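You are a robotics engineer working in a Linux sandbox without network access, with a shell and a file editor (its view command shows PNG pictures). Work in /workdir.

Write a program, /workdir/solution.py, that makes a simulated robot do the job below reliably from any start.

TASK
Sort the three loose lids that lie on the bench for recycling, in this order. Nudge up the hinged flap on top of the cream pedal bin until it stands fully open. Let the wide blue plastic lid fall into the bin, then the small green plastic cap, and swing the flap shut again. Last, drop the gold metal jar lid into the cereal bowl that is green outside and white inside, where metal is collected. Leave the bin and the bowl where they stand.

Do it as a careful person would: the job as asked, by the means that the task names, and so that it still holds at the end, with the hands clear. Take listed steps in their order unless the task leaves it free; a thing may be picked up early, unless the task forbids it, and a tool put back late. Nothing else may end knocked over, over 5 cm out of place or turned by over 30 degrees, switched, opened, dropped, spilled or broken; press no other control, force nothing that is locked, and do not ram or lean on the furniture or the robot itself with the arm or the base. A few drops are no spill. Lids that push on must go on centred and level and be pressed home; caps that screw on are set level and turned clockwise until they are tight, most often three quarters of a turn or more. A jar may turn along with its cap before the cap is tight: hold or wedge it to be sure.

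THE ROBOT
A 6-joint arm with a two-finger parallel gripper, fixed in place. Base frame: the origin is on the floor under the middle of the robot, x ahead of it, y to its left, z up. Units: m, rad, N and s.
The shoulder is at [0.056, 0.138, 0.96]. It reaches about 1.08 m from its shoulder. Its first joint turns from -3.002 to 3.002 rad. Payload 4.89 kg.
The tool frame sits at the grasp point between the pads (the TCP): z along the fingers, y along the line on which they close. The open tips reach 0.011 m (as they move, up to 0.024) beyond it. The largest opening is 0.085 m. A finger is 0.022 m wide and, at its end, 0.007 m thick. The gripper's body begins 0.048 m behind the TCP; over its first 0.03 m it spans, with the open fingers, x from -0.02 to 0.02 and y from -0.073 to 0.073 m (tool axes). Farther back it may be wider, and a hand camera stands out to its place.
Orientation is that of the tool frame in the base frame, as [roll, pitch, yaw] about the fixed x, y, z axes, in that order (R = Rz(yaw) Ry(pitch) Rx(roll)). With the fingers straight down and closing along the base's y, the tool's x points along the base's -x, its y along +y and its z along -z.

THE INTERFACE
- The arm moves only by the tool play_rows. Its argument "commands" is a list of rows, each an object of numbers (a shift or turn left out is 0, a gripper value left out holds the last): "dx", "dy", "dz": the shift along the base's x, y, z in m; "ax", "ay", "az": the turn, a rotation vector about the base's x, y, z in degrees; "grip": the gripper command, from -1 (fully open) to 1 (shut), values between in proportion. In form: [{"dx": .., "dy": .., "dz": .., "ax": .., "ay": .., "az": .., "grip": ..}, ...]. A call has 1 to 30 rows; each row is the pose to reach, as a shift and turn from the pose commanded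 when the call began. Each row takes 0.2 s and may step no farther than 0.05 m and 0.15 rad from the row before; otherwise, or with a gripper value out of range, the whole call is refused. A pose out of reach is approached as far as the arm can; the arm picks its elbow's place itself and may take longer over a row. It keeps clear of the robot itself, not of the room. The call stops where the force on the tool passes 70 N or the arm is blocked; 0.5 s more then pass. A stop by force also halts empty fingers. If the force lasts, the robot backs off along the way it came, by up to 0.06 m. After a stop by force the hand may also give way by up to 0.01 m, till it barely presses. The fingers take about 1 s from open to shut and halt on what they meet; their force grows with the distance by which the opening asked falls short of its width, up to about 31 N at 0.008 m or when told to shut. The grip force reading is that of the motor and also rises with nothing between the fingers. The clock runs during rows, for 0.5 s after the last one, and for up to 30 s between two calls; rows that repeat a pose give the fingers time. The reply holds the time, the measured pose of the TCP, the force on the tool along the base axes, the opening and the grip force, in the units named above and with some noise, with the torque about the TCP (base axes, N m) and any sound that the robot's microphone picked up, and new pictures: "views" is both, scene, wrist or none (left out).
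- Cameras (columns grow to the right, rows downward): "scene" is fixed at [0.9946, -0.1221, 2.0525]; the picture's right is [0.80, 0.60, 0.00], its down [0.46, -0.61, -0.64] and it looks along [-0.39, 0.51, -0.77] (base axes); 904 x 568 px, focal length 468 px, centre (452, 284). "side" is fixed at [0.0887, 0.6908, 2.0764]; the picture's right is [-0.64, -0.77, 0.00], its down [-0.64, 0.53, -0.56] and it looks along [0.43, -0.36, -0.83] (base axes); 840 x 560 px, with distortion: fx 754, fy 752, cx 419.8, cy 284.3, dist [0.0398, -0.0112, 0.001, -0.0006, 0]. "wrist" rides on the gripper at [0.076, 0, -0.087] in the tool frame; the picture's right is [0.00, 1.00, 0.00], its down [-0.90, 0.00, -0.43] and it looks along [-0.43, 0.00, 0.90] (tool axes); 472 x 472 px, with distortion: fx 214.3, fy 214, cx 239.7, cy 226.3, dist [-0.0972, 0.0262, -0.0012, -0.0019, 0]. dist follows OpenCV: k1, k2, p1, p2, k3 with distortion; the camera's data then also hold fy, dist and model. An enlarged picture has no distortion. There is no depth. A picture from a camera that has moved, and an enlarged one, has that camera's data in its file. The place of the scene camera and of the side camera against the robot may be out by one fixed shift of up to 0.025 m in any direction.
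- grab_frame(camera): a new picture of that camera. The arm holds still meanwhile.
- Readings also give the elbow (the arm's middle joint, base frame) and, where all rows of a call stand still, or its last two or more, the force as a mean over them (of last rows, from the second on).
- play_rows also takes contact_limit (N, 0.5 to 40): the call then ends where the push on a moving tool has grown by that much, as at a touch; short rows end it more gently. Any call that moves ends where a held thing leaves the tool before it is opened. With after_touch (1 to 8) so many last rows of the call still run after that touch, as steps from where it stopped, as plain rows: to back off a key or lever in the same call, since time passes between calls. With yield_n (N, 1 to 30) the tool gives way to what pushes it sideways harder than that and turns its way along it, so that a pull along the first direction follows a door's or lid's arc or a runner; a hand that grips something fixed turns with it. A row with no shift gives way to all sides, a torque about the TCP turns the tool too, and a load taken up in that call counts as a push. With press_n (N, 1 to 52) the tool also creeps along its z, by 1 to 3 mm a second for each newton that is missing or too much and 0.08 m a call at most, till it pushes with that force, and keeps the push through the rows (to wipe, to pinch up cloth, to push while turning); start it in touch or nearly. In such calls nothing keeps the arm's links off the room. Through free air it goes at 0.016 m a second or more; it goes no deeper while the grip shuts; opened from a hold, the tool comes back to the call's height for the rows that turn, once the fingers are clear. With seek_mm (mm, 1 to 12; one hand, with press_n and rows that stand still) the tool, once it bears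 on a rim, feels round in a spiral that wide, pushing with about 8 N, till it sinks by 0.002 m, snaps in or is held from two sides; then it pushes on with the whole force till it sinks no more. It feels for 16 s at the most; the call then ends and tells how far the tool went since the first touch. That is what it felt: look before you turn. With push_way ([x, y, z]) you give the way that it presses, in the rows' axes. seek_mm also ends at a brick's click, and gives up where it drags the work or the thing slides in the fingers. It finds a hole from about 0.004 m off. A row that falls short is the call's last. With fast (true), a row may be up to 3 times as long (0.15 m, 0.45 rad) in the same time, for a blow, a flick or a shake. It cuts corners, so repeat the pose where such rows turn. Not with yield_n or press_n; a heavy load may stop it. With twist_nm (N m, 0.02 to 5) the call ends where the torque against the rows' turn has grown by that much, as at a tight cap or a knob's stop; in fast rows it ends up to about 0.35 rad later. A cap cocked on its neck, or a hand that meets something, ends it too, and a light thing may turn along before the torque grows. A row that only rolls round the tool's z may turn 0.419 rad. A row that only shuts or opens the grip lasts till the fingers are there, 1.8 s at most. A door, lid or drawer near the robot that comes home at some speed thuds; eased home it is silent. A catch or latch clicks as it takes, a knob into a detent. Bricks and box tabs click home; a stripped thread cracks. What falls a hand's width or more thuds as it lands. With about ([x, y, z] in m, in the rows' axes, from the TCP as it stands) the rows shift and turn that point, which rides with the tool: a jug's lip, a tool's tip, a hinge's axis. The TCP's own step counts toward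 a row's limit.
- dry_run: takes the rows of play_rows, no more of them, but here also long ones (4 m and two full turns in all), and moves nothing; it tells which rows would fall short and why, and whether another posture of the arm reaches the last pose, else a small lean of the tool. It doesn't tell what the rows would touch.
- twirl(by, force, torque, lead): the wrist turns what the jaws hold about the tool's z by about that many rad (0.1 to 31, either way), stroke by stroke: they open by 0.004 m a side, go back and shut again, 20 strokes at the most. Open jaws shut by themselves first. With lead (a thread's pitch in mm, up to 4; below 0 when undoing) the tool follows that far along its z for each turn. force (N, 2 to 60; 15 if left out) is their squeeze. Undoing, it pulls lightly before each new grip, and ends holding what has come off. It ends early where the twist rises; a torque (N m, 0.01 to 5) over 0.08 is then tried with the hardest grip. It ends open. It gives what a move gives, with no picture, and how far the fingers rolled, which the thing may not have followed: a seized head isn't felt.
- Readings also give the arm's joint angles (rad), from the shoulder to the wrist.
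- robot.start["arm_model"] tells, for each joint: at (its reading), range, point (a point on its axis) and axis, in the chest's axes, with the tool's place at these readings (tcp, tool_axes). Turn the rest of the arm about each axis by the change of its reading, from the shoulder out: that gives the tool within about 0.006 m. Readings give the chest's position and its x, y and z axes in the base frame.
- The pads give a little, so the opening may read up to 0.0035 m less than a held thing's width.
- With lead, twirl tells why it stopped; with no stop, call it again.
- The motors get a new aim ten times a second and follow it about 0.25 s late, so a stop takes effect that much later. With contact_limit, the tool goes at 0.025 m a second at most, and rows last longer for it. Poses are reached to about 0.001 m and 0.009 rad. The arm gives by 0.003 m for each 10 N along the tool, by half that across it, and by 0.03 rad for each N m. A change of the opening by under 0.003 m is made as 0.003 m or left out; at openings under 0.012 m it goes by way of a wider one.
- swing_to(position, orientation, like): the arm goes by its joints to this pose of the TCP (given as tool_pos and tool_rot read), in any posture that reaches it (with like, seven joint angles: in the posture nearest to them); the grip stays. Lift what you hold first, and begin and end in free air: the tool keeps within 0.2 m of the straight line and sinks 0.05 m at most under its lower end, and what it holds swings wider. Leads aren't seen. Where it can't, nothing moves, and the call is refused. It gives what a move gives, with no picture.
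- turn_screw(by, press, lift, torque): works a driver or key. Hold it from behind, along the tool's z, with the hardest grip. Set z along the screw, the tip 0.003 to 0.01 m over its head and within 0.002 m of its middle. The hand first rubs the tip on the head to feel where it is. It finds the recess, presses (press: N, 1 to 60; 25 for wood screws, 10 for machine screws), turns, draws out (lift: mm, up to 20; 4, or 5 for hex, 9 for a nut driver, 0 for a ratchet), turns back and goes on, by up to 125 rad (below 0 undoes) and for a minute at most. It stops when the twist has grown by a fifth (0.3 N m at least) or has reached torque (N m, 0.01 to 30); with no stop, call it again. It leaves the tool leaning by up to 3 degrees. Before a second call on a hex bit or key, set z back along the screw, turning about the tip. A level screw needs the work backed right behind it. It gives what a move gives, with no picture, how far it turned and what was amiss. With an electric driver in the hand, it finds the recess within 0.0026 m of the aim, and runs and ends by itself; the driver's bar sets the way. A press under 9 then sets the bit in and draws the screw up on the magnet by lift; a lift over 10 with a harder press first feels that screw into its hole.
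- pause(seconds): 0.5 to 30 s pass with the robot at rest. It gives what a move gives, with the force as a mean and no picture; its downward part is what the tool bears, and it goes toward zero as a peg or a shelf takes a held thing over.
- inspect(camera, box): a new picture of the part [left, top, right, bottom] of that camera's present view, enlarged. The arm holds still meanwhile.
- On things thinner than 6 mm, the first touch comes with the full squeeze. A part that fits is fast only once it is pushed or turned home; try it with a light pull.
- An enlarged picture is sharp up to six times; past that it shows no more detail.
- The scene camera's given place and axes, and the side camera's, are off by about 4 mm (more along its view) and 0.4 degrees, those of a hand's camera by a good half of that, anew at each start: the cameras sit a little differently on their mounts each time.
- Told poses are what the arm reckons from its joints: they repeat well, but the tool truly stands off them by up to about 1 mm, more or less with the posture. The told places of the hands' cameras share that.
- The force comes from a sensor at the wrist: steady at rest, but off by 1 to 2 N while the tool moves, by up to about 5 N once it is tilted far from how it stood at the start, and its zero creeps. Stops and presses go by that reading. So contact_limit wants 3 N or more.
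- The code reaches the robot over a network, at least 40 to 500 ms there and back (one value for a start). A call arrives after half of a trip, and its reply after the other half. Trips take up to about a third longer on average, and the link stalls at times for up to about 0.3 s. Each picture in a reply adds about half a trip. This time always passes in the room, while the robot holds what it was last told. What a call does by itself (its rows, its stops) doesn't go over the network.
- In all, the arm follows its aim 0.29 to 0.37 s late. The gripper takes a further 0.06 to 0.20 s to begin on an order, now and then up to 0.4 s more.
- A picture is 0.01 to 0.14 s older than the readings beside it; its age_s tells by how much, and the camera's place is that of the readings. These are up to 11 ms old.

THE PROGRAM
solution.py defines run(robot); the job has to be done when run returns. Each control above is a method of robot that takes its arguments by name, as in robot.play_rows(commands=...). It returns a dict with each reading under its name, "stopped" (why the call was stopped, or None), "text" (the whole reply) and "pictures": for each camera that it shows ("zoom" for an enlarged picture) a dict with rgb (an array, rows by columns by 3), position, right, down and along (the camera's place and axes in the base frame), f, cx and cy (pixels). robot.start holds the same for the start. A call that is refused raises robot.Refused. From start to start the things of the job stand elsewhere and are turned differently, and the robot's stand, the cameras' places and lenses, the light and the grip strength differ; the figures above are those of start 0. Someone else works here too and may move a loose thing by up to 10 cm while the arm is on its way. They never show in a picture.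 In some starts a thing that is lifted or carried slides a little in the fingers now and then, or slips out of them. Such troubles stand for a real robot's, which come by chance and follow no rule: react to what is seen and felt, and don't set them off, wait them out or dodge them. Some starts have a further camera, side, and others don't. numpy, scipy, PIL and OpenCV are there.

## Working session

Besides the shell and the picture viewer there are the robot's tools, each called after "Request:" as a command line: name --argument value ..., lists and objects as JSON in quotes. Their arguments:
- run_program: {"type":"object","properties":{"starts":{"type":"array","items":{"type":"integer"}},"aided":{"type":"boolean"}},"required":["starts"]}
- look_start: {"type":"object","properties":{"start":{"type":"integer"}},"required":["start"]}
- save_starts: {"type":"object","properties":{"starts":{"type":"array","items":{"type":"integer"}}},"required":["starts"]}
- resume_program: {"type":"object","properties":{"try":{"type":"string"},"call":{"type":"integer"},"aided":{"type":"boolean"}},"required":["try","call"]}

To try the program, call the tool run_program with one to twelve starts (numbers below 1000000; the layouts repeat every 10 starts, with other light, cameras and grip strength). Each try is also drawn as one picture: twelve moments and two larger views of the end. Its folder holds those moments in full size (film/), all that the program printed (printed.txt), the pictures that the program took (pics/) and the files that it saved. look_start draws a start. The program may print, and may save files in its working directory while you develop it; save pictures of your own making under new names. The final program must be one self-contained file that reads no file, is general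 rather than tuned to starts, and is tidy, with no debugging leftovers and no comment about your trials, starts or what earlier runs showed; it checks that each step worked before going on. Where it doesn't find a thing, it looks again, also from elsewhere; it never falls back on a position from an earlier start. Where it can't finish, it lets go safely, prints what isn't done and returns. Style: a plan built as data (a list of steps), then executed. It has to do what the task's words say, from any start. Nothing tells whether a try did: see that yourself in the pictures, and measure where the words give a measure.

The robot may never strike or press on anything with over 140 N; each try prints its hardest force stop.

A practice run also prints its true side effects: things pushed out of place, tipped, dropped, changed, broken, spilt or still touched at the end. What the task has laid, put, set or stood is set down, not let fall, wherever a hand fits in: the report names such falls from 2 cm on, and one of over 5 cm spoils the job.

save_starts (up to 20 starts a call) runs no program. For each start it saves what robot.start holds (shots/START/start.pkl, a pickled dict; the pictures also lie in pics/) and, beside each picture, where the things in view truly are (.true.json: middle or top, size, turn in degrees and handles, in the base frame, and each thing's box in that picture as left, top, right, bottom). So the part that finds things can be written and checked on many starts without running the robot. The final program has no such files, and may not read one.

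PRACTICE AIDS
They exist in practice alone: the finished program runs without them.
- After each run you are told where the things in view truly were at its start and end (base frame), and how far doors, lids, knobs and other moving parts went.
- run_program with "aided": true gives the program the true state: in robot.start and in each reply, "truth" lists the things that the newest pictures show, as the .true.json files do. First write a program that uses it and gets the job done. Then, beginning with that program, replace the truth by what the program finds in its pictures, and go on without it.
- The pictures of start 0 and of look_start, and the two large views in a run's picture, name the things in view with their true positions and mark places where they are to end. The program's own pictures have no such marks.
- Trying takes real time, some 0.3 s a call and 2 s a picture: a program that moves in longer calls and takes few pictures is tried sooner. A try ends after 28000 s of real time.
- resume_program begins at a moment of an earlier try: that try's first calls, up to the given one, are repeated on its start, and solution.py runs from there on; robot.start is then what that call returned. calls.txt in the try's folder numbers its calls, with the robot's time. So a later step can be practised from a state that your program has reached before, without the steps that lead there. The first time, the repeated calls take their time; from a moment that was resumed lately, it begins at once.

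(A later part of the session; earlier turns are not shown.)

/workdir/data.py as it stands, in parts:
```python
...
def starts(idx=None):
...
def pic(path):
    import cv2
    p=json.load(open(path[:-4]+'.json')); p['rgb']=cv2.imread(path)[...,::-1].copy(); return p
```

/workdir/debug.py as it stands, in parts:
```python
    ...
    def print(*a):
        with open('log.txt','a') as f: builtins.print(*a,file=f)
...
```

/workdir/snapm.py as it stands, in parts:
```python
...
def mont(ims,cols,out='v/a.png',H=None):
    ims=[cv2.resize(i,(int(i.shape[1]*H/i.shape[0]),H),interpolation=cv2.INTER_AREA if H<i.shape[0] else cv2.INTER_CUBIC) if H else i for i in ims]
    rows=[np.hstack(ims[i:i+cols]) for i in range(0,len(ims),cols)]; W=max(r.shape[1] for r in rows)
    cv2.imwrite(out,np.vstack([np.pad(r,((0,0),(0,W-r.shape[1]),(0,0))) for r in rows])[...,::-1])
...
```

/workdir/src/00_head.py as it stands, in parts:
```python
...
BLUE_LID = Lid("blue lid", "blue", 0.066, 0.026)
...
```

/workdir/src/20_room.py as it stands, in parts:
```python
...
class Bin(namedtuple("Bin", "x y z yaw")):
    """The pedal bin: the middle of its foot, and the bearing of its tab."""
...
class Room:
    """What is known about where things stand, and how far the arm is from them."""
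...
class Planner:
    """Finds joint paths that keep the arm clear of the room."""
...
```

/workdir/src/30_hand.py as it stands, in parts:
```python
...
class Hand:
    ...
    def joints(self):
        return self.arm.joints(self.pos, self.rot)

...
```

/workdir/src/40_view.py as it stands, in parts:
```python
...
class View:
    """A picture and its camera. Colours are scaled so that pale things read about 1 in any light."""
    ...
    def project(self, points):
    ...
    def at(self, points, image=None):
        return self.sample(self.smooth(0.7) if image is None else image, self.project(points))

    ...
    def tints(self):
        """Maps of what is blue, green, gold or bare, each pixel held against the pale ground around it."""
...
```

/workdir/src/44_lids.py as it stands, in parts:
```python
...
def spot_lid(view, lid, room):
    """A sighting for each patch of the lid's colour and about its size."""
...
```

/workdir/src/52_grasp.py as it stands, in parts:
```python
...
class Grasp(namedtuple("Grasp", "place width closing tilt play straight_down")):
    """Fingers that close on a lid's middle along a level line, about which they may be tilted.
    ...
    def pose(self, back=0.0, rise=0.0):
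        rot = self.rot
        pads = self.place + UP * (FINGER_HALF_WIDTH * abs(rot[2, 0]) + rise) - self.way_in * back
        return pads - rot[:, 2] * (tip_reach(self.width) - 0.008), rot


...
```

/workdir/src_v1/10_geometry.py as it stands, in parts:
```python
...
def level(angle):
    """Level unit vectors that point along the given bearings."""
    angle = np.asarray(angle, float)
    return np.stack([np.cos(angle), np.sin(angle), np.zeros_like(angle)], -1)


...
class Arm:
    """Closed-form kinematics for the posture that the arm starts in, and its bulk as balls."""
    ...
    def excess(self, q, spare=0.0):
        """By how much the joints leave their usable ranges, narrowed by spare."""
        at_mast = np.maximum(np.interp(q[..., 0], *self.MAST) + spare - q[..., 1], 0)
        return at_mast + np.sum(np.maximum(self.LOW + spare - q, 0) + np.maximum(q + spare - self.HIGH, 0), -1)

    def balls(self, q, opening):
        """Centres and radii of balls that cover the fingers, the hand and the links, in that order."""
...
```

```bash
cd /workdir; cat src/54_scout.py src/60_job.py
```

```text
# ---------------------------------------------------------------- looking for things

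class Scout:
    """Finds things: a glimpse in any view gives a lead, and a close look with the hand camera settles it."""

    CLEAR_SIGHT = unit([-0.2, 0.0, 1.0])  # in tool axes: well inside the hand camera's view, and past the fingers

    def __init__(self, hand):
        self.hand, self.robot, self.planner = hand, hand.robot, hand.planner
        self.arm, self.room = hand.arm, hand.planner.room

    def view(self, camera="wrist"):
        return View(self.robot.grab_frame(camera=camera)["pictures"][camera], self.room.bench)

    def view_from(self, poses):
        """The hand camera's view from the first of the poses that the arm can take, if any."""
        pose = self.planner.first_usable(poses, self.hand.opening, self.hand.load)
        if pose is None:
            return None
        self.hand.travel(pose)
        return self.view()

    def look_at(self, target, distance, slants=(0, 12, 24, 36, 48)):
        """A view of the target that the bin doesn't block, slanted from straight down by the first slant possible."""
        outward = self.arm.outward(target)

        def poses():
            for slant, aside in itertools.product(slants, (0, 45, -45, 90, -90)):
                sight = leaning(turn(UP, aside) @ outward, slant)[:, 2]
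                if self.room.to_bin(target - np.outer(np.linspace(0.3, 1, 12), sight * distance)).min() > 0.01:
                    for roll, lean in itertools.product((0, 50, -50, 100, -100), (0, 15, 30)):
                        rot = leaning(outward, lean, roll)
                        if sight @ rot @ self.CLEAR_SIGHT > 0.95:
                            yield target - sight * distance - rot @ HAND_CAMERA, rot

        return self.view_from(poses())

    def look_at_bin(self, foot):
        room = self.room
        if room.bin is None or flat_distance(foot, room.bin) > 0.015:
            room.bin, room.bench = Bin(*foot, room.bin.yaw if room.bin else 0.0), foot[2]
        stands = ((30, 0.17, 0.53), (30, 0.14, 0.52), (30, 0.21, 0.53), (40, 0.17, 0.53), (40, 0.25, 0.53))
        return self.view_from((foot - level(bearing(foot)) * short + UP * height, leaning(self.arm.outward(foot), lean))
                              for lean, short, height in stands)

    def fixed_views(self):
        return (self.view(camera) for camera in self.robot.start["pictures"] if camera != "wrist")

    def sweep(self):
        """Views from as high as the hand is, with the whole arm turned to either side."""
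        home = self.hand.joints
        for pan in (0.0, 0.4, -0.4, -0.8):
            goal = home + [pan, 0, 0, 0, 0, 0]
            if self.arm.excess(goal) == 0:
                self.hand.move(list(zip(*self.arm.pose(np.linspace(self.hand.joints, goal, 12)))))
                yield self.view()

    def survey(self, place):
        """Views from high over the place and its surroundings."""
        outward = level(bearing(place))
        for out, left in ((0, 0), (0.22, 0), (0.1, -0.25), (0.1, 0.25), (0.3, -0.25), (0.3, 0.25), (0.1, -0.5)):
            spot = place + outward * out + np.cross(UP, outward) * left
            view = self.look_at(np.array([*spot[:2], self.room.bench]), 0.46)
            if view:
                yield view

    def search(self, name, known, views, spot, look, likely, sure):
        """Looks closely at the known place and at each likely sighting, until one is sure. Returns it and its view."""
        def best_first(view):
            return sorted((s for s in spot(view) if s.score >= likely), key=lambda s: -s.score) if view else []

        tried = []
        for leads in itertools.chain([[] if known is None else [known]], ([s.place for s in best_first(v)] for v in views)):
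            while leads:
                place = leads.pop(0)
                if all(flat_distance(place, old) > 0.035 for old in tried):
                    tried.append(place)
                    view = look(place)
                    sightings = best_first(view)
                    if sightings and sightings[0].score >= sure and flat_distance(sightings[0].place, place) <= 0.035:
                        return sightings[0], view
                    leads = [s.place for s in sightings] + leads
        raise Missing("the %s is nowhere to be seen" % name)

    def find_bin(self):
        """Places the bin, and tells from its mouth whether the flap is up."""
        room, known = self.room, self.room.bin
        sighting, view = self.search("bin", known and known.foot, itertools.chain(self.fixed_views(), self.sweep()),
                                     spot_bin, self.look_at_bin, 0.4, 0.42)
        shut = mouth_darkness(view, sighting.place) < 0.5
        if known and np.linalg.norm(sighting.place - known.foot) < 0.015:
            room.bin = Bin(*(sighting.place + 2 * known.foot) / 3, known.yaw)
        else:
            room.bin = spot_front(view, sighting.place, shut)
        room.bench, room.flap = room.bin.z, 0.0 if shut else FLAP_OPEN

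    def find_bowl(self):
        room = self.room
        views = itertools.chain(self.fixed_views(), self.survey(self.beside_bin()))
        sighting, _ = self.search("bowl", room.bowl, views, spot_bowl,
                                  lambda foot: self.look_at(foot + UP * 0.05, 0.3, (36, 45, 24, 54)), 0.3, 0.33)
        room.bowl = sighting.place

    def find_lid(self, lid, near=None):
        """A sighting of the lid from above, and its view; near is where it is expected, if anywhere."""
        views = itertools.chain(self.fixed_views(), self.survey(self.beside_bin() if near is None else near))
        return self.search(lid.name, near, views, lambda view: spot_lid(view, lid, self.room),
                           lambda place: self.look_at(place, 0.35), 0.2, 0.35)

    def beside_bin(self):
        """A place on the bench next to the bin, on the side toward the middle of the robot's reach."""
        foot = self.room.bin.foot
        return turn(UP, -25.0) @ foot


# ---------------------------------------------------------------- the job

class Job:
    """The steps of the job. Each checks its result, raises Trouble if it is amiss, and can then be taken again."""

    def __init__(self, robot):
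        self.arm, self.room = Arm(robot.start), Room()
        self.planner = Planner(self.arm, self.room)
        self.hand = Hand(robot, self.planner)
        self.scout = Scout(self.hand)
        self.grasps = []  # those tried, in their order
        self.last_seen = {}

    def rise(self):
        """Straight up from the starting pose, and the hand camera tipped toward the bench."""
        hand = self.hand
        tops = (hand.pos + UP * height for height in np.arange(0.2, 0, -0.02))
        top = next((top for top in tops if self.arm.excess(self.arm.joints(top, hand.rot)) == 0), hand.pos)
        hand.move([(top, hand.rot)])
        hand.move([(top, leaning(self.arm.outward(top), 30))])

    def find_things(self):
        self.scout.find_bin()
        self.scout.find_bowl()

    # The flap

    def sight_tab(self):
        """Corrects the bin's place by its shut tab, or the flap's angle by its raised one."""
        room, view = self.room, self.scout.view()
        if room.flap:
            angle, score = spot_open_tab(view, room.bin)
            shift = np.zeros(3)
        else:
            shift, score = spot_shut_tab(view, room.bin)
            angle = 0.0
        if score < 0.2 or np.linalg.norm(shift) > 0.015:
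            raise Trouble("the flap's tab is not where it should be")
        room.bin, room.flap = Bin(*(room.bin.foot + 0.6 * shift), room.bin.yaw), angle

    @contextmanager
    def fork_on_tab(self):
        """Slips the fingers round the tab, and off it again afterwards."""
        hand, room = self.hand, self.room
        fork = choose_fork(self.arm, room)
        hand.set_opening(Fork.OPENING)
        hand.travel(fork.pose(room.flap, Fork.BACK))
        self.sight_tab()
        fork = fork._replace(bin=room.bin)
        hand.move([fork.pose(room.flap, Fork.BACK)], 0.01)
        with hand.venture(Fork.BACK):
            hand.move([fork.pose(room.flap)], 0.004, contact_limit=4)
            yield fork

    def open_flap(self):
        hand, room = self.hand, self.room
        self.scout.find_bin()
        with self.fork_on_tab() as fork:
            nearly = FLAP_OPEN - 1
            for start, end, step in ((0, 10, 0.008), (10, 85, 0.016), (85, nearly, 0.007)):
                if room.flap < end:
                    hand.move(fork.arc(max(start, room.flap), end), step)
            room.flap = FLAP_OPEN
            stop = self.feel_for_stop(fork, nearly)
            hand.move([fork.pose(stop - 2)], 0.005)
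        self.sight_tab()
        if room.flap < FLAP_OPEN - 3:
            raise Trouble("the flap did not stay fully open")

    def feel_for_stop(self, fork, start):
        """Nudges the flap on by half a degree at a time, and returns the fork's angle when it pushes back."""
        free = self.hand.rest()
        for angle in np.arange(start + 0.5, FLAP_OPEN + 7, 0.5):
            self.hand.move([fork.pose(angle)])
            if (free - self.hand.rest()) @ turn(fork.bin.axis, angle) @ UP > 1.7:
                return angle
        raise Trouble("the flap's stop was not felt")

    def shut_flap(self):
        room = self.room
        self.scout.find_bin()
        if room.flap:
            with self.fork_on_tab() as fork:
                for start, end, step in ((room.flap, 65, 0.008), (65, 9, 0.016), (9, 0, 0.003)):
                    self.hand.move(fork.arc(start, end), step)
                room.flap = 0.0
            self.sight_tab()

    # The lids

    def find_lid(self, lid):
        self.hand.set_opening(FULL_OPENING)
        sighting, view = self.scout.find_lid(lid, self.last_seen.get(lid))
        self.last_seen[lid] = sighting.place
        return sighting, view

    def pick(self, lid, lean, sighting, view):
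        """Comes down to the lid, looks again from close by, and takes it if it still lies as it did."""
        hand = self.hand
        for _ in range(3):
            grasp = choose_grasp(self.planner, lid, sighting, view, lean, self.grasps)
            above = grasp.pose(Grasp.BACK, Grasp.RISE)
            hand.set_opening(grasp.opening)
            hand.travel(above)
            with hand.venture(0.0 if grasp.straight_down else Grasp.BACK, above[0][2]):
                self.grasps.append(grasp)
                hand.move([grasp.pose(Grasp.BACK)], 0.005, contact_limit=6)
                closer = max(spot_lid(self.scout.view(), lid, self.room), key=lambda s: s.score, default=None)
                if closer is None or closer.score < 0.25:
                    raise Trouble("the %s is no longer in front of the hand" % lid.name)
                if closer.agrees(sighting):
                    self.close_on(lid, grasp._replace(place=closer.place), closer.on_edge)
                    break
                sighting = closer
                self.grasps.pop()
        if not hand.load:
            raise Trouble("the %s did not come up with the hand" % lid.name)

    def close_on(self, lid, grasp, on_edge):
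        """Feels for the ground beside a flat lid, lifts the tips by as much as they swing forward, and grips."""
        hand = self.hand
        hand.move([grasp.pose(Grasp.BACK)], 0.01)
        if not (hand.follow([grasp.pose(0.007)], 0.004, contact_limit=5)
                and hand.follow([grasp.pose(0 if on_edge else -0.028)], 0.002, contact_limit=5)):
            swing = (tip_reach(grasp.width) - tip_reach(grasp.opening)) * grasp.rot[:, 2] @ grasp.way_in
            hand.move([(hand.pos - grasp.way_in * (swing + 0.003), hand.rot)], 0.005)
        hand.set_opening(grasp.width - 0.014)
        if abs(hand.opening - grasp.width) > 0.005:
            missed = hand.opening
            hand.set_opening(grasp.opening)
            raise Trouble("the fingers closed to %.3f m, not on the %s" % (missed, lid.name))
        hand.load = lid.diameter / 2

    def into_bin(self, lid):
        hand, room = self.hand, self.room
        if not hand.load:
            try:
                self.pick(lid, 54, *self.find_lid(lid))
            except Missing:
                if lid not in self.last_seen or hand.last_held_at is None or not room.over_bin(hand.last_held_at):
                    raise
                print("The %s left the fingers over the bin and is not on the bench: taken to be inside." % lid.name)
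                hand.last_held_at = None
                return
        mouth = room.bin.foot + room.bin.front * 0.02 + UP * BIN_HEIGHT
        view = self.scout.view_from((mouth + UP * height, rot) for rot in hand.attitudes(mouth) for height in (0.06, 0.08, 0.1))
        if view is None or mouth_darkness(view, room.bin.foot) < 0.7:
            self.scout.find_bin()
            raise Trouble("the bin's mouth is not under the hand")
        hand.set_opening(FULL_OPENING)
        landed = hand.heard("thud")
        hand.rest(1.0)
        if not (landed or hand.heard("thud")):
            raise Trouble("the %s was not heard to land" % lid.name)
        hand.last_held_at = None

    def into_bowl(self, lid):
        hand, room = self.hand, self.room
        if not hand.load:
            sighting, view = self.find_lid(lid)
            if room.in_bowl(sighting.place):
                return
            self.pick(lid, 25, sighting, view)
        opening = min(hand.opening + 0.012, FULL_OPENING)
        for rot, height in itertools.product(hand.attitudes(room.bowl), (0.04, 0.05, 0.06, 0.07, 0.085)):
            above, inside = (room.bowl + UP * 0.2, rot), (room.bowl + UP * height, rot)
            if self.planner.usable(above, opening) and self.planner.usable(inside, opening, least=0.005, floor=0):
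                break
        else:
            raise Trouble("the hand cannot reach into the bowl")
        hand.travel(above)
        bowl, = spot_bowl(self.scout.view())
        if bowl.score < 0.27 or flat_distance(bowl.place, room.bowl) > 0.015:
            self.scout.find_bowl()
            raise Trouble("the bowl was not under the hand")
        self.set_down(inside, opening)
        self.last_seen[lid] = room.bowl
        if not room.in_bowl(self.find_lid(lid)[0].place):
            raise Trouble("the %s is not in the bowl" % lid.name)

    def set_down(self, pose, opening):
        """Lowers what is held to the pose, or until it touches, lets go and comes back up."""
        hand = self.hand
        with hand.venture(0.0, hand.pos[2]):
            hand.follow([pose], 0.005, contact_limit=5)
            hand.set_opening(opening)

    def let_go(self):
        """Puts a lid that is still held back where it was taken from."""
        if self.hand.load:
            grasp = self.grasps[-1]
            self.hand.travel(grasp.pose(0, Grasp.BACK + Grasp.RISE))
            self.set_down(grasp.pose(0, -0.01), grasp.opening)


Step = namedtuple("Step", "words action things", defaults=[()])
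PLAN = [
    Step("raise the hand", Job.rise),
    Step("find the bin and the bowl", Job.find_things),
    Step("open the flap fully", Job.open_flap),
    Step("let the blue lid fall into the bin", Job.into_bin, [BLUE_LID]),
    Step("let the green cap fall into the bin", Job.into_bin, [GREEN_CAP]),
    Step("shut the flap", Job.shut_flap),
    Step("drop the gold lid into the bowl", Job.into_bowl, [GOLD_LID]),
]
LET_GO = Step("let go safely", Job.let_go)
TRIES = 6


def run(robot):
    job = Job(robot)

    def succeeds(step):
        for _ in range(TRIES):
            try:
                step.action(job, *step.things)
                return True
            except (Trouble, robot.Refused) as trouble:
                print("Trying to %s: %s." % (step.words, trouble))
                job.hand.rest(2.0)
        return False

    for done, step in enumerate(PLAN):
        if not succeeds(step):
            succeeds(LET_GO)
            print("Not done: %s." % "; ".join(rest.words for rest in PLAN[done:]))
            return
    print("All steps are done.")
```

```bash
cd /workdir; cat debug.py; echo ------; cat stress.py; echo ------; cat stress2.py; echo -----; cat tc.py; echo ----; cat data.py lib.py ed.py snapm.py; ls runs | tail -30
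```

```text
# ---- dev only
def _dbg():
    import builtins
    def print(*a):
        with open('log.txt','a') as f: builtins.print(*a,file=f)
    def both(*a):
        print(*a); builtins.print(*a)
    globals()['print']=both; globals()['LOG']=print
    T=lambda j:'%6.1f'%j.reply['time_s']
    r3=lambda v:np.round(np.asarray(v,float),3).tolist()
    g=globals()
    def wrap(name,fmt):
        f=g[name]
        def w(*a,**k):
            out=f(*a,**k); print('     ',name,fmt(out,*a)); return out
        g[name]=w
    ss=lambda o,*a:' '.join('%s %.2f%s'%(r3(s.place),s.score,'E%d'%np.degrees(bearing(s.axis)) if s.on_edge else '') for s in sorted(o,key=lambda s:-s.score)[:3] if s.score>.15)+' eye%s'%np.round(a[0].eye,2).tolist()
    wrap('spot_bin',ss); wrap('spot_bowl',ss); wrap('spot_lid',ss)
    wrap('spot_front',lambda o,*a:'%.1f'%np.degrees(o.yaw))
    wrap('spot_shut_tab',lambda o,*a:'%s %.2f'%(r3(o[0]),o[1])); wrap('spot_open_tab',lambda o,*a:'%.1f %.2f'%o)
    wrap('choose_fork',lambda o,*a:r3(o[1:])); wrap('choose_grasp',lambda o,*a:'%s w%.3f cl%.0f tilt%d'%(r3(o.place),o.width,np.degrees(o.closing),o.tilt))
    f0=Job.feel_for_stop
    def ffs(s,*a):
        o=f0(s,*a); print('      stop',o); return o
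    Job.feel_for_stop=ffs
    n0=Hand.note
    def note(s,r):
        n0(s,r)
        ex=[l for l in r['text'].split('\n') if l.startswith('heard')]
        if r['stopped'] or ex: print(T(s),r['tool_pos'],'F',r['force'],'w',r['width'],(r['stopped'] or '')[:60],ex)
    Hand.note=note
    s0=Hand.set_opening
    def so(s,o):
        s0(s,o)
        if abs(s.opening-o)>.003: print(T(s),'grip',r3(s.pos),s.opening)
    Hand.set_opening=so
    m0=g['mouth_darkness']
    def md(v,f):
        o=m0(v,f)
        if np.ndim(o)==0: print('      mouth %.2f'%o)
        return o
    g['mouth_darkness']=md
_dbg()
------


def run(robot):
    job=Job(robot); hand,room=job.hand,job.room
    rng=np.random.default_rng(int(abs(robot.start['tool_pos'][1])*1e4)+int(robot.start['pictures']['scene']['rgb'][::7,::7].sum())%9973)
    truth={}
    g0=job.scout.view
    def view(camera='wrist'):
        rep=robot.grab_frame(camera=camera); truth['n']=truth.get('n',0)+1
        for t in rep['truth']:
            if t['name']=='lid':
                lid=min((BLUE_LID,GREEN_CAP,GOLD_LID),key=lambda l:abs(l.diameter-max(t['size']))); truth[lid.name]=(t['centre'],t.get('tilt'))
        return View(rep['pictures'][camera],room.bench)
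    job.scout.view=view
    def tries(f,n=4):
        for i in range(n):
            try: f(); return True
            except (Trouble,robot.Refused) as e:
                LOG('  trouble %.0f'%hand.reply['time_s'],e); hand.rest(1.0)
                if isinstance(e,Missing) and i>0: break
        return False
    tries(job.rise); tries(job.find_things); tries(job.open_flap)
    alive=[GREEN_CAP,BLUE_LID,GOLD_LID]; res=[]
    for lid in [GREEN_CAP,BLUE_LID,GOLD_LID]*CYCLES:
        if lid not in alive: continue
        truth.pop(lid.name,None); t0=hand.reply['time_s']; first=[]
        def pick():
            try: s=job.find_lid(lid)
            finally:
                if not first and lid.name in truth: first.append(truth[lid.name]); LOG('  TRUE',lid.name,truth[lid.name])
            job.pick(lid,*s)
        LOG('CYCLE',lid.name,'%.0f'%t0)
        ok=tries(pick,5); res.append('%s %s %s %.0fs'%(lid.colour,'ok' if ok else 'FAIL',first[0] if first else None,hand.reply['time_s']-t0)); LOG('RESULT',res[-1])
        if not ok: alive.remove(lid); continue
        try:
            mouth=room.bin.foot+room.bin.front*.02+UP*(BIN_HEIGHT+.08)
            goal=(mouth,leaning(job.arm.outward(mouth),40)) if lid is not GOLD_LID else (room.bowl+UP*.2,leaning(job.arm.outward(room.bowl),20))
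            path=job.planner.route(hand.joints,job.arm.joints(*goal),hand.opening,hand.load); P,R=job.arm.pose(path)
            n=int(np.argmax(np.hypot(*(P-room.bin.foot)[:,:2].T)<.16)) if lid is not GOLD_LID else 159
            k=int(rng.integers(2,max(n,4))); hand.move(list(zip(P[1:k+1],R[1:k+1])),.03); hand.set_opening(FULL_OPENING); LOG('  dropped from',hand.pos.round(2))
        except Trouble as e: LOG('  carry',e)
        hand.rest(2.0)
    import builtins; builtins.print(sum('ok' in r for r in res),'ok;',[r for r in res if 'FAIL' in r])
CYCLES=4
------


def run(robot):
    job=Job(robot); hand,room=job.hand,job.room
    rng=np.random.default_rng(int(abs(robot.start['tool_pos'][1])*1e4)+int(robot.start['pictures']['scene']['rgb'][::7,::7].sum())%9973)
    truth={}
    g0=job.scout.view
    def view(camera='wrist'):
        rep=robot.grab_frame(camera=camera); truth['n']=truth.get('n',0)+1
        for t in rep['truth']:
            if t['name']=='lid':
                lid=min((BLUE_LID,GREEN_CAP,GOLD_LID),key=lambda l:abs(l.diameter-max(t['size']))); truth[lid.name]=(t['centre'],t.get('tilt'))
        return View(rep['pictures'][camera],room.bench)
    job.scout.view=view
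    def tries(f,n=4):
        for i in range(n):
            try: f(); return True
            except (Trouble,robot.Refused) as e:
                LOG('  trouble %.0f'%hand.reply['time_s'],e); hand.rest(1.0)
                if isinstance(e,Missing) and i>0: break
        return False
    tries(job.rise); tries(job.find_things)
    alive=[GREEN_CAP,BLUE_LID]; res=[]; homes={}
    for lid in [GREEN_CAP,BLUE_LID,GOLD_LID]*CYCLES:
        if lid not in alive: continue
        truth.pop(lid.name,None); t0=hand.reply['time_s']; first=[]
        def pick():
            try: s=job.find_lid(lid)
            finally:
                if not first and lid.name in truth: first.append(truth[lid.name]); LOG('  TRUE',lid.name,truth[lid.name])
            job.pick(lid,*s)
        LOG('CYCLE',lid.name,'%.0f'%t0)
        ok=tries(pick,5); res.append('%s %s %s %.0fs'%(lid.colour,'ok' if ok else 'FAIL',first[0] if first else None,hand.reply['time_s']-t0)); LOG('RESULT',res[-1])
        if not ok: alive.remove(lid); continue
        try:
            home=homes.setdefault(lid.name,hand.pos.copy()); g=job.grasps[-1]
            h=rng.uniform(.25,.5); tilt=TILT(rng); ax=level(rng.uniform(0,6.28))
            rot=turn(ax,tilt)@hand.rot
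            top=np.array([*(home[:2]+rng.normal(0,.01,2)),room.bench+h])
            while job.arm.excess(job.arm.joints(top,rot))>0 and top[2]>1.1: top[2]-=.02
            hand.move([(top-UP*.05,rot)],.03)
            rows=[dict(dz=.025),dict(dz=.05,grip=1-2*min(hand.opening+.02,.085)/.085)]
            hand.load=0.0; hand.note(robot.play_rows(commands=rows)); hand.asked_opening=.085; hand.rest(3.0)
            truth.pop(lid.name,None)
            for c in robot.start['pictures']:
                if lid.name not in truth: view(c)
            t=truth.get(lid.name); LOG('DROP',lid.colour,'h %.2f tilt %.0f ->'%(top[2]-.9,tilt),'lost' if t is None else 'moved %.2f z %.2f tilt %s'%(flat_distance(t[0],top),t[0][2],t[1]))
        except Trouble as e: LOG('  carry',e)
        hand.rest(2.0)
    import builtins; builtins.print(sum('ok' in r for r in res),'ok;',[r for r in res if 'FAIL' in r])
CYCLES=6
TILT=lambda rng: rng.choice([0,0,3])
-----
from data import *
from lib import *
import time,sys
for n,p,tr,seen,st in starts(range(10)):
    if 'scene' not in n: continue
    arm=Arm(st); room=Room(); room.bench=.9; pl=Planner(arm,room); t=tr['flap']
    u=unit(np.cross(UP,t['axis'])); c=np.array(t['pivot'])+u*.126; room.bin=Bin(c[0],c[1],.9,bearing(u)); room.bowl=np.array(tr['bowl']['centre'][:2]+[.9])
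    v=View(p,.9); v.tints['bare'][:]=1
    class R: start=st
    h=Hand(R,pl); out=n
    for lid in LIDS:
        room.flap=0 if lid is GOLD_LID else 94
        t0=time.time(); c=np.array(tr[lid.colour]['centre']); g=choose_grasp(pl,lid,Sighting(c,1),v,25 if lid is GOLD_LID else 54,[]); t1=time.time()
        h.pos,h.rot=g.pose(g.BACK,g.RISE); load=lid.diameter/2
        if lid is GOLD_LID:
            for rot,hh in itertools.product(h.attitudes(room.bowl),(.04,.05,.06,.07,.085)):
                goal=(room.bowl+UP*.2,rot)
                if pl.usable(goal,.073) and pl.usable((room.bowl+UP*hh,rot),.073,least=.005,floor=0): break
        else:
            mouth=room.bin.foot+room.bin.front*.02+UP*BIN_HEIGHT
            goal=pl.first_usable(((mouth+UP*z,rot) for rot in h.attitudes(mouth) for z in (.06,.08,.1)),lid.diameter,load); hh=goal[0][2]-mouth[2]
        q=pl.route((h.pos,h.rot),goal,lid.diameter,load); P,Rr=arm.pose(q)
        tilt=np.degrees(np.arccos(np.clip(Rr[:,2,:]@h.rot[2],-1,1))); L=unit((goal[0]-h.pos)*[1,1,0]); a=(P-h.pos)@np.cross(UP,L)
        out+=' | t%d q6 %.1f h%.2f tilt%.0f top%.2f side%.0f,%.0f gap%.0f %.1f+%.1fs'%(g.tilt,q[0,5],hh,tilt.max(),P[:,2].max()-.9,a.min()*1e3,a.max()*1e3,pl.gap(q,lid.diameter,load=load).min()*1e3,t1-t0,time.time()-t1)
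    print(out)
----
import glob,pickle,json,numpy as np
def starts(idx=None):
    for d in sorted(glob.glob('shots/*/'),key=lambda s:int(s.split('/')[1])):
        n=int(d.split('/')[1])
        if idx is not None and n not in idx: continue
        st=pickle.load(open(d+'start.pkl','rb'))
        tr={}
        for cam in st['pictures']:
            for t in json.load(open(d+f'pics/000_{cam}.true.json'))['things']:
                tr[key(t)]=t
        for cam,p in st['pictures'].items():
            seen={key(t):t for t in json.load(open(d+f'pics/000_{cam}.true.json'))['things']}
            yield f's{n}_{cam}',p,tr,seen,st
def key(t):
    if t['name']=='lid':
        d=max(t['size']); return min((('blue',.066),('green',.037),('gold',.061)),key=lambda a:abs(a[1]-d))[0]
    return {'pedal bin lid':'flap','pedal bin':'bin','cereal bowl':'bowl'}.get(t['name'],t['name'])
def snaps(pat='*'):
    for f in sorted(glob.glob(f'runs/007_start0/snap_*_{pat}.pkl')+glob.glob(f'runs/008_start*/snap_*_{pat}.pkl')):
        s=pickle.load(open(f,'rb')); tr={key(t):t for t in s['truth']}
        yield 'r'+f.split('/')[1][-1]+f.split('/')[2][4:-4],s['pic'],tr,tr,s
def pic(path):
    import cv2
    p=json.load(open(path[:-4]+'.json')); p['rgb']=cv2.imread(path)[...,::-1].copy(); return p
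import glob
for _f in sorted(glob.glob('/workdir/src/[0-6]*.py')): exec(compile(open(_f).read(),_f,'exec'))
LIDS=(BLUE_LID,GREEN_CAP,GOLD_LID)
def sub(f,a,b):
    f='/workdir/src/'+f; s=open(f).read(); assert s.count(a)==1,(f,a,s.count(a)); open(f,'w').write(s.replace(a,b))
def between(f,a,z,b):
    f='/workdir/src/'+f; s=open(f).read(); i=s.index(a); j=s.index(z,i) if z else len(s); open(f,'w').write(s[:i]+b+s[j:])
import sys,glob,pickle,cv2,numpy as np
def snaps(pat):
    fs=sorted(glob.glob(f'runs/007_start0/snap_*_{pat}.pkl')+glob.glob(f'runs/008_start*/snap_*_{pat}.pkl'))
    return [(f,pickle.load(open(f,'rb'))) for f in fs]
def mont(ims,cols,out='v/a.png',H=None):
    ims=[cv2.resize(i,(int(i.shape[1]*H/i.shape[0]),H),interpolation=cv2.INTER_AREA if H<i.shape[0] else cv2.INTER_CUBIC) if H else i for i in ims]
    rows=[np.hstack(ims[i:i+cols]) for i in range(0,len(ims),cols)]; W=max(r.shape[1] for r in rows)
    cv2.imwrite(out,np.vstack([np.pad(r,((0,0),(0,W-r.shape[1]),(0,0))) for r in rows])[...,::-1])
if __name__=='__main__':
    ims=[]
    for f,s in snaps(sys.argv[1]):
        im=np.ascontiguousarray(s['pic']['rgb']).copy(); cv2.putText(im,f.split('/')[1][-6:]+f.split('/')[2][4:-10],(4,14),0,.45,(255,0,255),1); ims.append(im)
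    mont(ims,int(sys.argv[2]),sys.argv[4] if len(sys.argv)>4 else 'v/a.png',int(sys.argv[3]))
006_start0
007_start0
008_start1
008_start2
008_start3
008_start4
008_start5
008_start6
008_start7
008_start8
008_start9
010_start0
011_start21
011_start22
011_start23
011_start24
011_start25
011_start26
012_start22
012_start27
012_start28
012_start29
013_start2
013_start3
013_start6
013_start9
014_start3
014_start6
015_start32
015_start35
```

```bash
cd /workdir; cat runs/015_start32/log.txt; cat runs/015_start35/log.txt; ls runs/015_start32/pics
```

```text
      spot_bin [0.513, 0.51, 0.92] 0.60 [0.523, 0.5, 0.941] 0.21 eye[1.06, -0.03, 2.02]
      spot_bin [0.516, 0.519, 0.897] 0.61 [0.515, 0.518, 0.898] 0.20 eye[0.3, 0.33, 1.49]
      mouth 0.00
      spot_front 134.0
      spot_bowl [0.865, 0.423, 0.897] 0.55 eye[1.06, -0.03, 2.02]
      spot_bowl [0.874, 0.418, 0.897] 0.48 eye[0.7, 0.36, 1.19]
      spot_bin [0.515, 0.518, 0.898] 0.63 [0.515, 0.517, 0.899] 0.20 eye[0.31, 0.33, 1.46]
      mouth 0.00
      choose_fork [1.0, 0.0, 15.0, 0.0, 0.0, -12.0]
      spot_shut_tab [-0.001, 0.001, 0.005] 0.46
      stop 98.5
      spot_open_tab 94.5 0.43
      spot_lid [0.862, 0.162, 0.91] 0.60 [1.047, 0.202, 0.93] 0.20E-8 eye[1.06, -0.03, 2.02]
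      spot_lid [0.87, 0.164, 0.91] 0.49 [1.083, 0.194, 0.93] 0.30E9 eye[0.86, 0.16, 1.26]
      choose_grasp [0.87, 0.164, 0.91] w0.066 cl84 tilt-18
      spot_lid [0.869, 0.165, 0.91] 0.54 eye[0.77, 0.18, 1.04]
  99.0 [0.8662, 0.1654, 0.9139] F [-0.4, -0.2, 1.7] w 0.0851 stopped in row 12: the force on the tool changed by as much  []
 101.8 grip [0.866, 0.165, 0.923] 0.0655
      mouth 0.67
      spot_bin [0.517, 0.518, 0.895] 0.54 [1.023, 0.237, 0.783] 0.20 eye[0.31, 0.33, 1.47]
      mouth 0.92
Trying to let the blue lid fall into the bin: the bin's mouth is not under the hand.
      mouth 1.00
 127.7 [0.5012, 0.5338, 1.3255] F [-1.3, 0.7, 1.2] w 0.0851  ['heard: thud, thud']
      spot_lid [0.69, 0.277, 0.907] 0.71 eye[1.06, -0.03, 2.02]
      spot_lid [0.698, 0.278, 0.907] 0.55 eye[0.69, 0.28, 1.26]
      choose_grasp [0.698, 0.278, 0.907] w0.037 cl312 tilt54
      spot_lid [0.703, 0.278, 0.907] 0.60 eye[0.67, 0.25, 1.1]
 161.8 [0.694, 0.2696, 0.9205] F [-2.1, 0.2, 2.8] w 0.0573 stopped in row 9: the force on the tool changed by as much a []
 164.6 grip [0.695, 0.27, 0.925] 0.0363
      mouth 0.92
 178.0 [0.5023, 0.5327, 1.3052] F [-2.9, 0.4, 1.6] w 0.0849  ['heard: thud']
      spot_bin [0.517, 0.518, 0.894] 0.62 [0.689, 0.313, 0.756] 0.21 eye[0.31, 0.33, 1.47]
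      mouth 1.00
      choose_fork [1.0, 0.0, 15.0, 0.0, 0.0, -12.0]
      spot_open_tab 94.5 0.36
      spot_shut_tab [-0.001, 0.001, 0.005] 0.46
      spot_lid [0.791, 0.236, 0.904] 0.52 eye[1.06, -0.03, 2.02]
      spot_lid [0.799, 0.237, 0.904] 0.38 eye[0.79, 0.24, 1.25]
      choose_grasp [0.799, 0.237, 0.904] w0.061 cl96 tilt-18
      spot_lid [0.798, 0.237, 0.904] 0.50 eye[0.7, 0.23, 1.04]
 246.0 [0.7942, 0.2362, 0.9153] F [-0.2, 0.2, 1.5] w 0.0812 stopped in row 8: the force on the tool changed by as much a []
 248.7 grip [0.794, 0.236, 0.925] 0.0605
      spot_bowl [0.874, 0.418, 0.897] 0.49 eye[0.77, 0.39, 1.14]
      spot_lid [0.877, 0.418, 0.912] 0.48 eye[0.8, 0.39, 1.24]
All steps are done.
      spot_bin [0.402, 0.528, 0.924] 0.41 [0.726, -0.361, 0.675] 0.17 eye[0.1, 0.79, 2.05]
      spot_bin [0.401, 0.532, 0.901] 0.62 [0.989, 0.863, 0.655] 0.21 eye[0.22, 0.31, 1.49]
      mouth 0.00
      spot_front 131.0
      spot_bowl [0.817, 0.434, 0.901] 0.63 eye[0.1, 0.79, 2.05]
      spot_bowl [0.809, 0.448, 0.901] 0.56 eye[0.65, 0.37, 1.19]
      spot_bin [0.401, 0.531, 0.901] 0.62 [0.864, 0.802, 0.774] 0.19 eye[0.22, 0.32, 1.47]
      mouth 0.00
      choose_fork [1.0, 0.0, 0.0, 0.0, 0.0, -24.0]
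      spot_shut_tab [-0.001, 0.002, 0.002] 0.48
      stop 97.0
      spot_open_tab 94.8 0.43
      spot_lid [0.441, -0.663, 0.914] 0.25 eye[0.1, 0.79, 2.05]
      spot_lid  eye[0.44, -0.66, 1.26]
      spot_lid [0.877, 0.161, 0.914] 0.56 [1.071, 0.206, 0.934] 0.22E18 eye[0.89, -0.13, 2.05]
      spot_lid [0.871, 0.163, 0.914] 0.58 [1.083, 0.196, 0.934] 0.30E10 eye[0.88, 0.16, 1.26]
      choose_grasp [0.871, 0.163, 0.914] w0.066 cl72 tilt-18
      spot_lid [0.868, 0.165, 0.914] 0.57 eye[0.77, 0.19, 1.05]
 106.3 [0.865, 0.1657, 0.9136] F [-0.1, 1.1, 1.8] w 0.085 stopped in row 13: the force on the tool changed by as much  []
 108.8 grip [0.865, 0.166, 0.923] 0.0644
      mouth 0.92
 123.5 [0.3875, 0.5473, 1.3276] F [-0.5, 0.2, 0.3] w 0.085  ['heard: thud']
      spot_lid [0.751, -0.355, 0.91] 0.15 eye[0.1, 0.79, 2.05]
      spot_lid [0.706, 0.276, 0.91] 0.65 eye[0.89, -0.13, 2.05]
      spot_lid [0.698, 0.278, 0.91] 0.61 eye[0.71, 0.28, 1.26]
      choose_grasp [0.698, 0.278, 0.91] w0.037 cl264 tilt36
      spot_lid [0.698, 0.275, 0.91] 0.63 eye[0.7, 0.28, 1.1]
 156.8 [0.6893, 0.2761, 0.9222] F [-0.5, 1.6, 1.0] w 0.0573 stopped in row 10: the force on the tool changed by as much  []
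 159.5 grip [0.69, 0.276, 0.928] 0.0363
      mouth 1.00
 173.6 [0.3876, 0.5478, 1.3077] F [-1.5, 0.4, 0.7] w 0.085  ['heard: thud']
      spot_bin [0.401, 0.531, 0.901] 0.67 [1.148, 0.349, 0.777] 0.21 eye[0.22, 0.32, 1.47]
      mouth 1.00
      choose_fork [1.0, 0.0, 0.0, 0.0, 0.0, -24.0]
      spot_open_tab 94.8 0.42
      spot_shut_tab [-0.001, 0.001, 0.001] 0.48
      spot_lid [0.803, 0.22, 0.909] 0.56 [0.291, 0.443, 0.932] 0.23E-54 [0.193, 0.445, 0.932] 0.19E-30 eye[0.1, 0.79, 2.05]
      spot_lid [0.801, 0.236, 0.909] 0.48 eye[0.8, 0.22, 1.26]
      choose_grasp [0.801, 0.236, 0.909] w0.061 cl96 tilt-18
      spot_lid [0.793, 0.237, 0.909] 0.56 [1.143, 0.361, 0.909] 0.17 eye[0.7, 0.22, 1.04]
 242.4 [0.7902, 0.237, 0.9153] F [-0.8, 0.6, 1.5] w 0.0807 stopped in row 11: the force on the tool changed by as much  []
 245.1 grip [0.79, 0.237, 0.924] 0.0605
      spot_bowl [0.807, 0.448, 0.902] 0.55 eye[0.72, 0.41, 1.16]
      spot_lid [0.814, 0.451, 0.917] 0.48 eye[0.74, 0.42, 1.24]
All steps are done.
000_scene.json
000_scene.png
000_side.json
000_side.png
000_wrist.json
000_wrist.png
003_scene.json
003_scene.png
005_wrist.json
005_wrist.png
006_scene.json
006_scene.png
008_wrist.json
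008_wrist.png
011_wrist.json
011_wrist.png
015_wrist.json
015_wrist.png
053_wrist.json
053_wrist.png
056_scene.json
056_scene.png
058_wrist.json
058_wrist.png
065_wrist.json
065_wrist.png
078_wrist.json
078_wrist.png
081_wrist.json
081_wrist.png
085_wrist.json
085_wrist.png
089_scene.json
089_scene.png
093_wrist.json
093_wrist.png
099_wrist.json
099_wrist.png
110_wrist.json
110_wrist.png
115_wrist.json
115_wrist.png
120_wrist.json
120_wrist.png
129_wrist.json
129_wrist.png
131_scene.json
131_scene.png
134_wrist.json
134_wrist.png
140_wrist.json
140_wrist.png
149_wrist.json
149_wrist.png
157_wrist.json
157_wrist.png
```

```bash
cd /workdir; cat > tg.py <<'E'
from data import *
from lib import *
from snapm import mont
import sys
st=next(starts([2]))[4]
arm=Arm(st); room=Room(); room.bench=.897; pl=Planner(arm,room)
room.bin=Bin(.516,.519,.897,np.radians(134)); room.bowl=np.array([.874,.418,.897]); room.flap=94
p=pic('runs/015_start32/pics/058_wrist.png'); v=View(p,.897)
s=max(spot_lid(v,BLUE_LID,room),key=lambda s:s.score); print(s)
ims=[]
clutter=1-v.tints['bare']
for g in [Grasp(s.place,.066,np.radians(c),t,.02,True) for c,t in ((84,-18),(264,54),(276,54),(252,54),(240,54),(264,36),(288,54))]:
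    q=arm.joints(*g.pose()); c,r=arm.balls(q,g.opening)
    im=p['rgb'].copy(); im[clutter>.5]=im[clutter>.5]//2+np.array([100,0,0],np.uint8)
    low=np.exp(-np.maximum(c[:,2]-r-room.bench,0)/.04); around=level(np.arange(8)*np.pi/4)
    pts=c[:,None]+r[:,None,None]*around
    w=v.at(pts,clutter).mean(-1)
    print(np.degrees(g.closing).round(),g.tilt,'excess',arm.excess(q,.03).round(2),q.round(2),'low',low[:16].round(2),'w',w[:16].round(2))
    for pp,l in zip(v.project(pts),low):
        if l>.05:
            for x in pp: cv2.circle(im,tuple(int(a) for a in x),2,(0,255,0),-1)
    ims.append(im)
mont(ims[:6],3)
E
python3 tg.py
```

```text
Sighting(place=array([0.87002161, 0.16404134, 0.91      ]), score=0.4945624768733978, axis=array([0., 0., 1.]))
84.0 -18 excess 0.0 [0.05 0.73 1.24 2.28 1.62 0.15] low [0.73 0.73 0.49 0.49 0.34 0.34 0.17 0.17 0.17 0.09 0.04 0.01 0.   0.17
 0.07 0.05] w [0.   0.   0.   0.   0.   0.   0.   0.15 0.25 0.25 0.12 0.33 0.12 0.
 0.   0.1 ]
264.0 54 excess 0.06 [ 0.08  0.75  1.63  3.31  1.72 -3.03] low [0.68 0.68 0.54 0.54 0.45 0.45 0.32 0.32 0.36 0.26 0.14 0.08 0.04 0.04
 0.04 0.54] w [0.   0.   0.   0.   0.38 0.   0.48 0.   0.11 0.1  0.25 0.5  0.5  0.25
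 0.   0.  ]
276.0 54 excess 0.12 [0.01 0.74 1.66 3.34 1.5  3.09] low [0.68 0.68 0.54 0.54 0.45 0.45 0.32 0.32 0.36 0.26 0.14 0.08 0.04 0.04
 0.04 0.54] w [0.   0.   0.   0.   0.5  0.   0.38 0.   0.   0.   0.25 0.38 0.38 0.12
 0.   0.  ]
252.0 54 excess 0.0 [ 0.15  0.78  1.56  3.23  1.94 -2.86] low [0.68 0.68 0.54 0.54 0.45 0.45 0.32 0.32 0.36 0.26 0.14 0.08 0.04 0.04
 0.04 0.54] w [0.   0.   0.   0.   0.12 0.   0.38 0.   0.25 0.25 0.06 0.15 0.12 0.43
 0.12 0.  ]
240.0 54 excess 0.0 [ 0.2   0.81  1.47  3.09  2.14 -2.66] low [0.68 0.68 0.54 0.54 0.45 0.45 0.32 0.32 0.36 0.26 0.14 0.08 0.04 0.04
 0.04 0.54] w [0.   0.   0.   0.   0.   0.   0.25 0.   0.25 0.25 0.   0.   0.   0.38
 0.38 0.25]
264.0 36 excess 0.03 [ 0.07  0.69  1.49  2.8   1.67 -3.  ] low [0.69 0.69 0.5  0.5  0.37 0.37 0.22 0.22 0.22 0.13 0.06 0.03 0.01 0.04
 0.03 0.22] w [0.   0.   0.   0.   0.21 0.   0.38 0.   0.25 0.12 0.25 0.48 0.25 0.
 0.25 0.  ]
288.0 54 excess 0.0 [-0.05  0.73  1.67  3.31  1.28  2.92] low [0.68 0.68 0.54 0.54 0.45 0.45 0.32 0.32 0.36 0.26 0.14 0.08 0.04 0.04
 0.04 0.54] w [0.   0.   0.17 0.   0.5  0.   0.25 0.   0.   0.02 0.25 0.45 0.25 0.12
 0.   0.  ]
```

View /workdir/v/a.png

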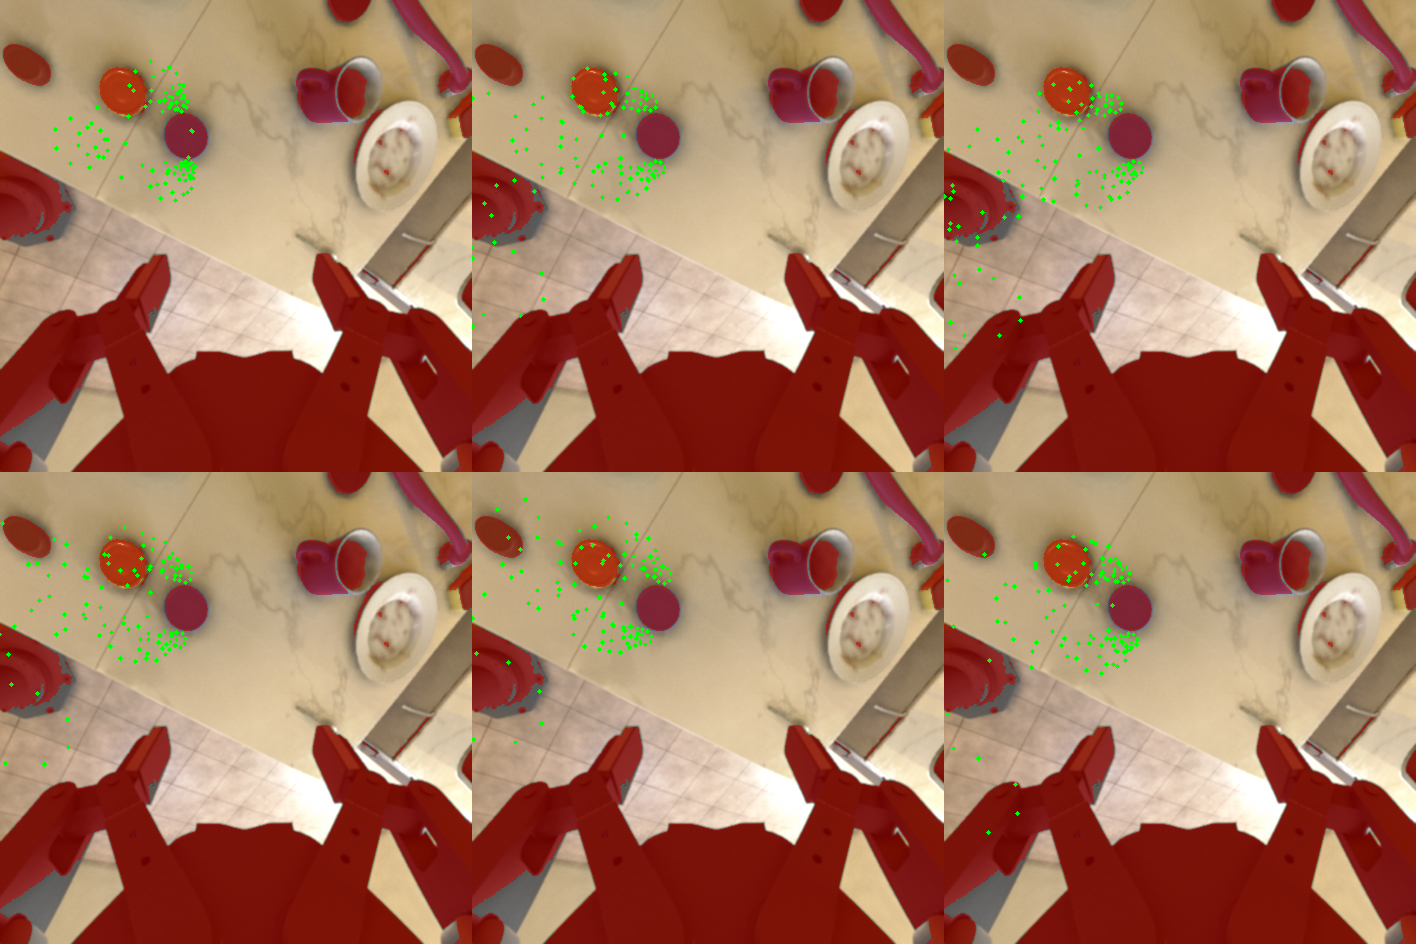

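```bash
cd /workdir; python3 - <<'E'
from data import *
from snapm import mont
ims=[pic('runs/015_start32/pics/000_scene.png')['rgb'],pic('runs/015_start32/pics/000_side.png')['rgb'],pic('runs/015_start35/pics/000_scene.png')['rgb'],pic('runs/015_start32/pics/078_wrist.png')['rgb']]
mont(ims,2,H=520)
for n,p,tr,seen,st in starts(range(10)):
    if 'scene' in n: print(n,{k:np.round(v.get('centre',v.get('pivot',[0,0,0]))[:2],2).tolist() for k,v in tr.items() if k in('bin','bowl','blue','green','gold','mug')})
print(st['arm_model']['range'])
print([k for k in tr])
E
```

```text
s0_scene {'blue': [0.83, 0.13], 'bin': [0.48, 0.48], 'green': [0.66, 0.24], 'gold': [0.76, 0.2], 'bowl': [0.94, 0.35]}
s1_scene {'blue': [0.27, -0.62], 'bin': [0.62, -0.27], 'green': [0.38, -0.45], 'gold': [0.34, -0.55], 'bowl': [0.61, -0.58]}
s2_scene {'blue': [0.87, 0.16], 'bin': [0.52, 0.52], 'green': [0.7, 0.28], 'gold': [0.8, 0.23], 'bowl': [0.87, 0.42]}
s3_scene {'blue': [0.73, -0.35], 'bin': [0.67, 0.13], 'green': [0.69, -0.15], 'gold': [0.73, -0.25], 'bowl': [0.93, -0.25]}
s4_scene {'blue': [0.87, 0.09], 'bin': [0.52, 0.44], 'green': [0.7, 0.2], 'gold': [0.8, 0.16], 'bowl': [0.81, 0.35]}
s5_scene {'blue': [0.87, 0.16], 'bin': [0.4, 0.53], 'green': [0.7, 0.28], 'gold': [0.8, 0.23], 'bowl': [0.81, 0.45]}
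s6_scene {'blue': [0.73, -0.5], 'bin': [0.67, 0.05], 'green': [0.69, -0.3], 'gold': [0.73, -0.4], 'bowl': [0.94, -0.4]}
s7_scene {'blue': [0.83, 0.13], 'bin': [0.48, 0.48], 'green': [0.66, 0.24], 'gold': [0.76, 0.2], 'bowl': [0.9, 0.36]}
s8_scene {'blue': [0.87, 0.16], 'bin': [0.44, 0.5], 'green': [0.7, 0.28], 'gold': [0.8, 0.23], 'bowl': [0.91, 0.45]}
s9_scene {'blue': [0.8, 0.16], 'bin': [0.44, 0.52], 'green': [0.63, 0.28], 'gold': [0.73, 0.23], 'bowl': [0.85, 0.44]}
[[-2.96706, 2.96706], [-1.65806, 1.95477], [0.0, 0.0], [0.03491, 2.86234], [-1.15192, 4.76475], [-2.96706, 2.96706], [-3.05433, 3.05433]]
['flap', 'blue', 'bin', 'green', 'gold', 'bowl']
```

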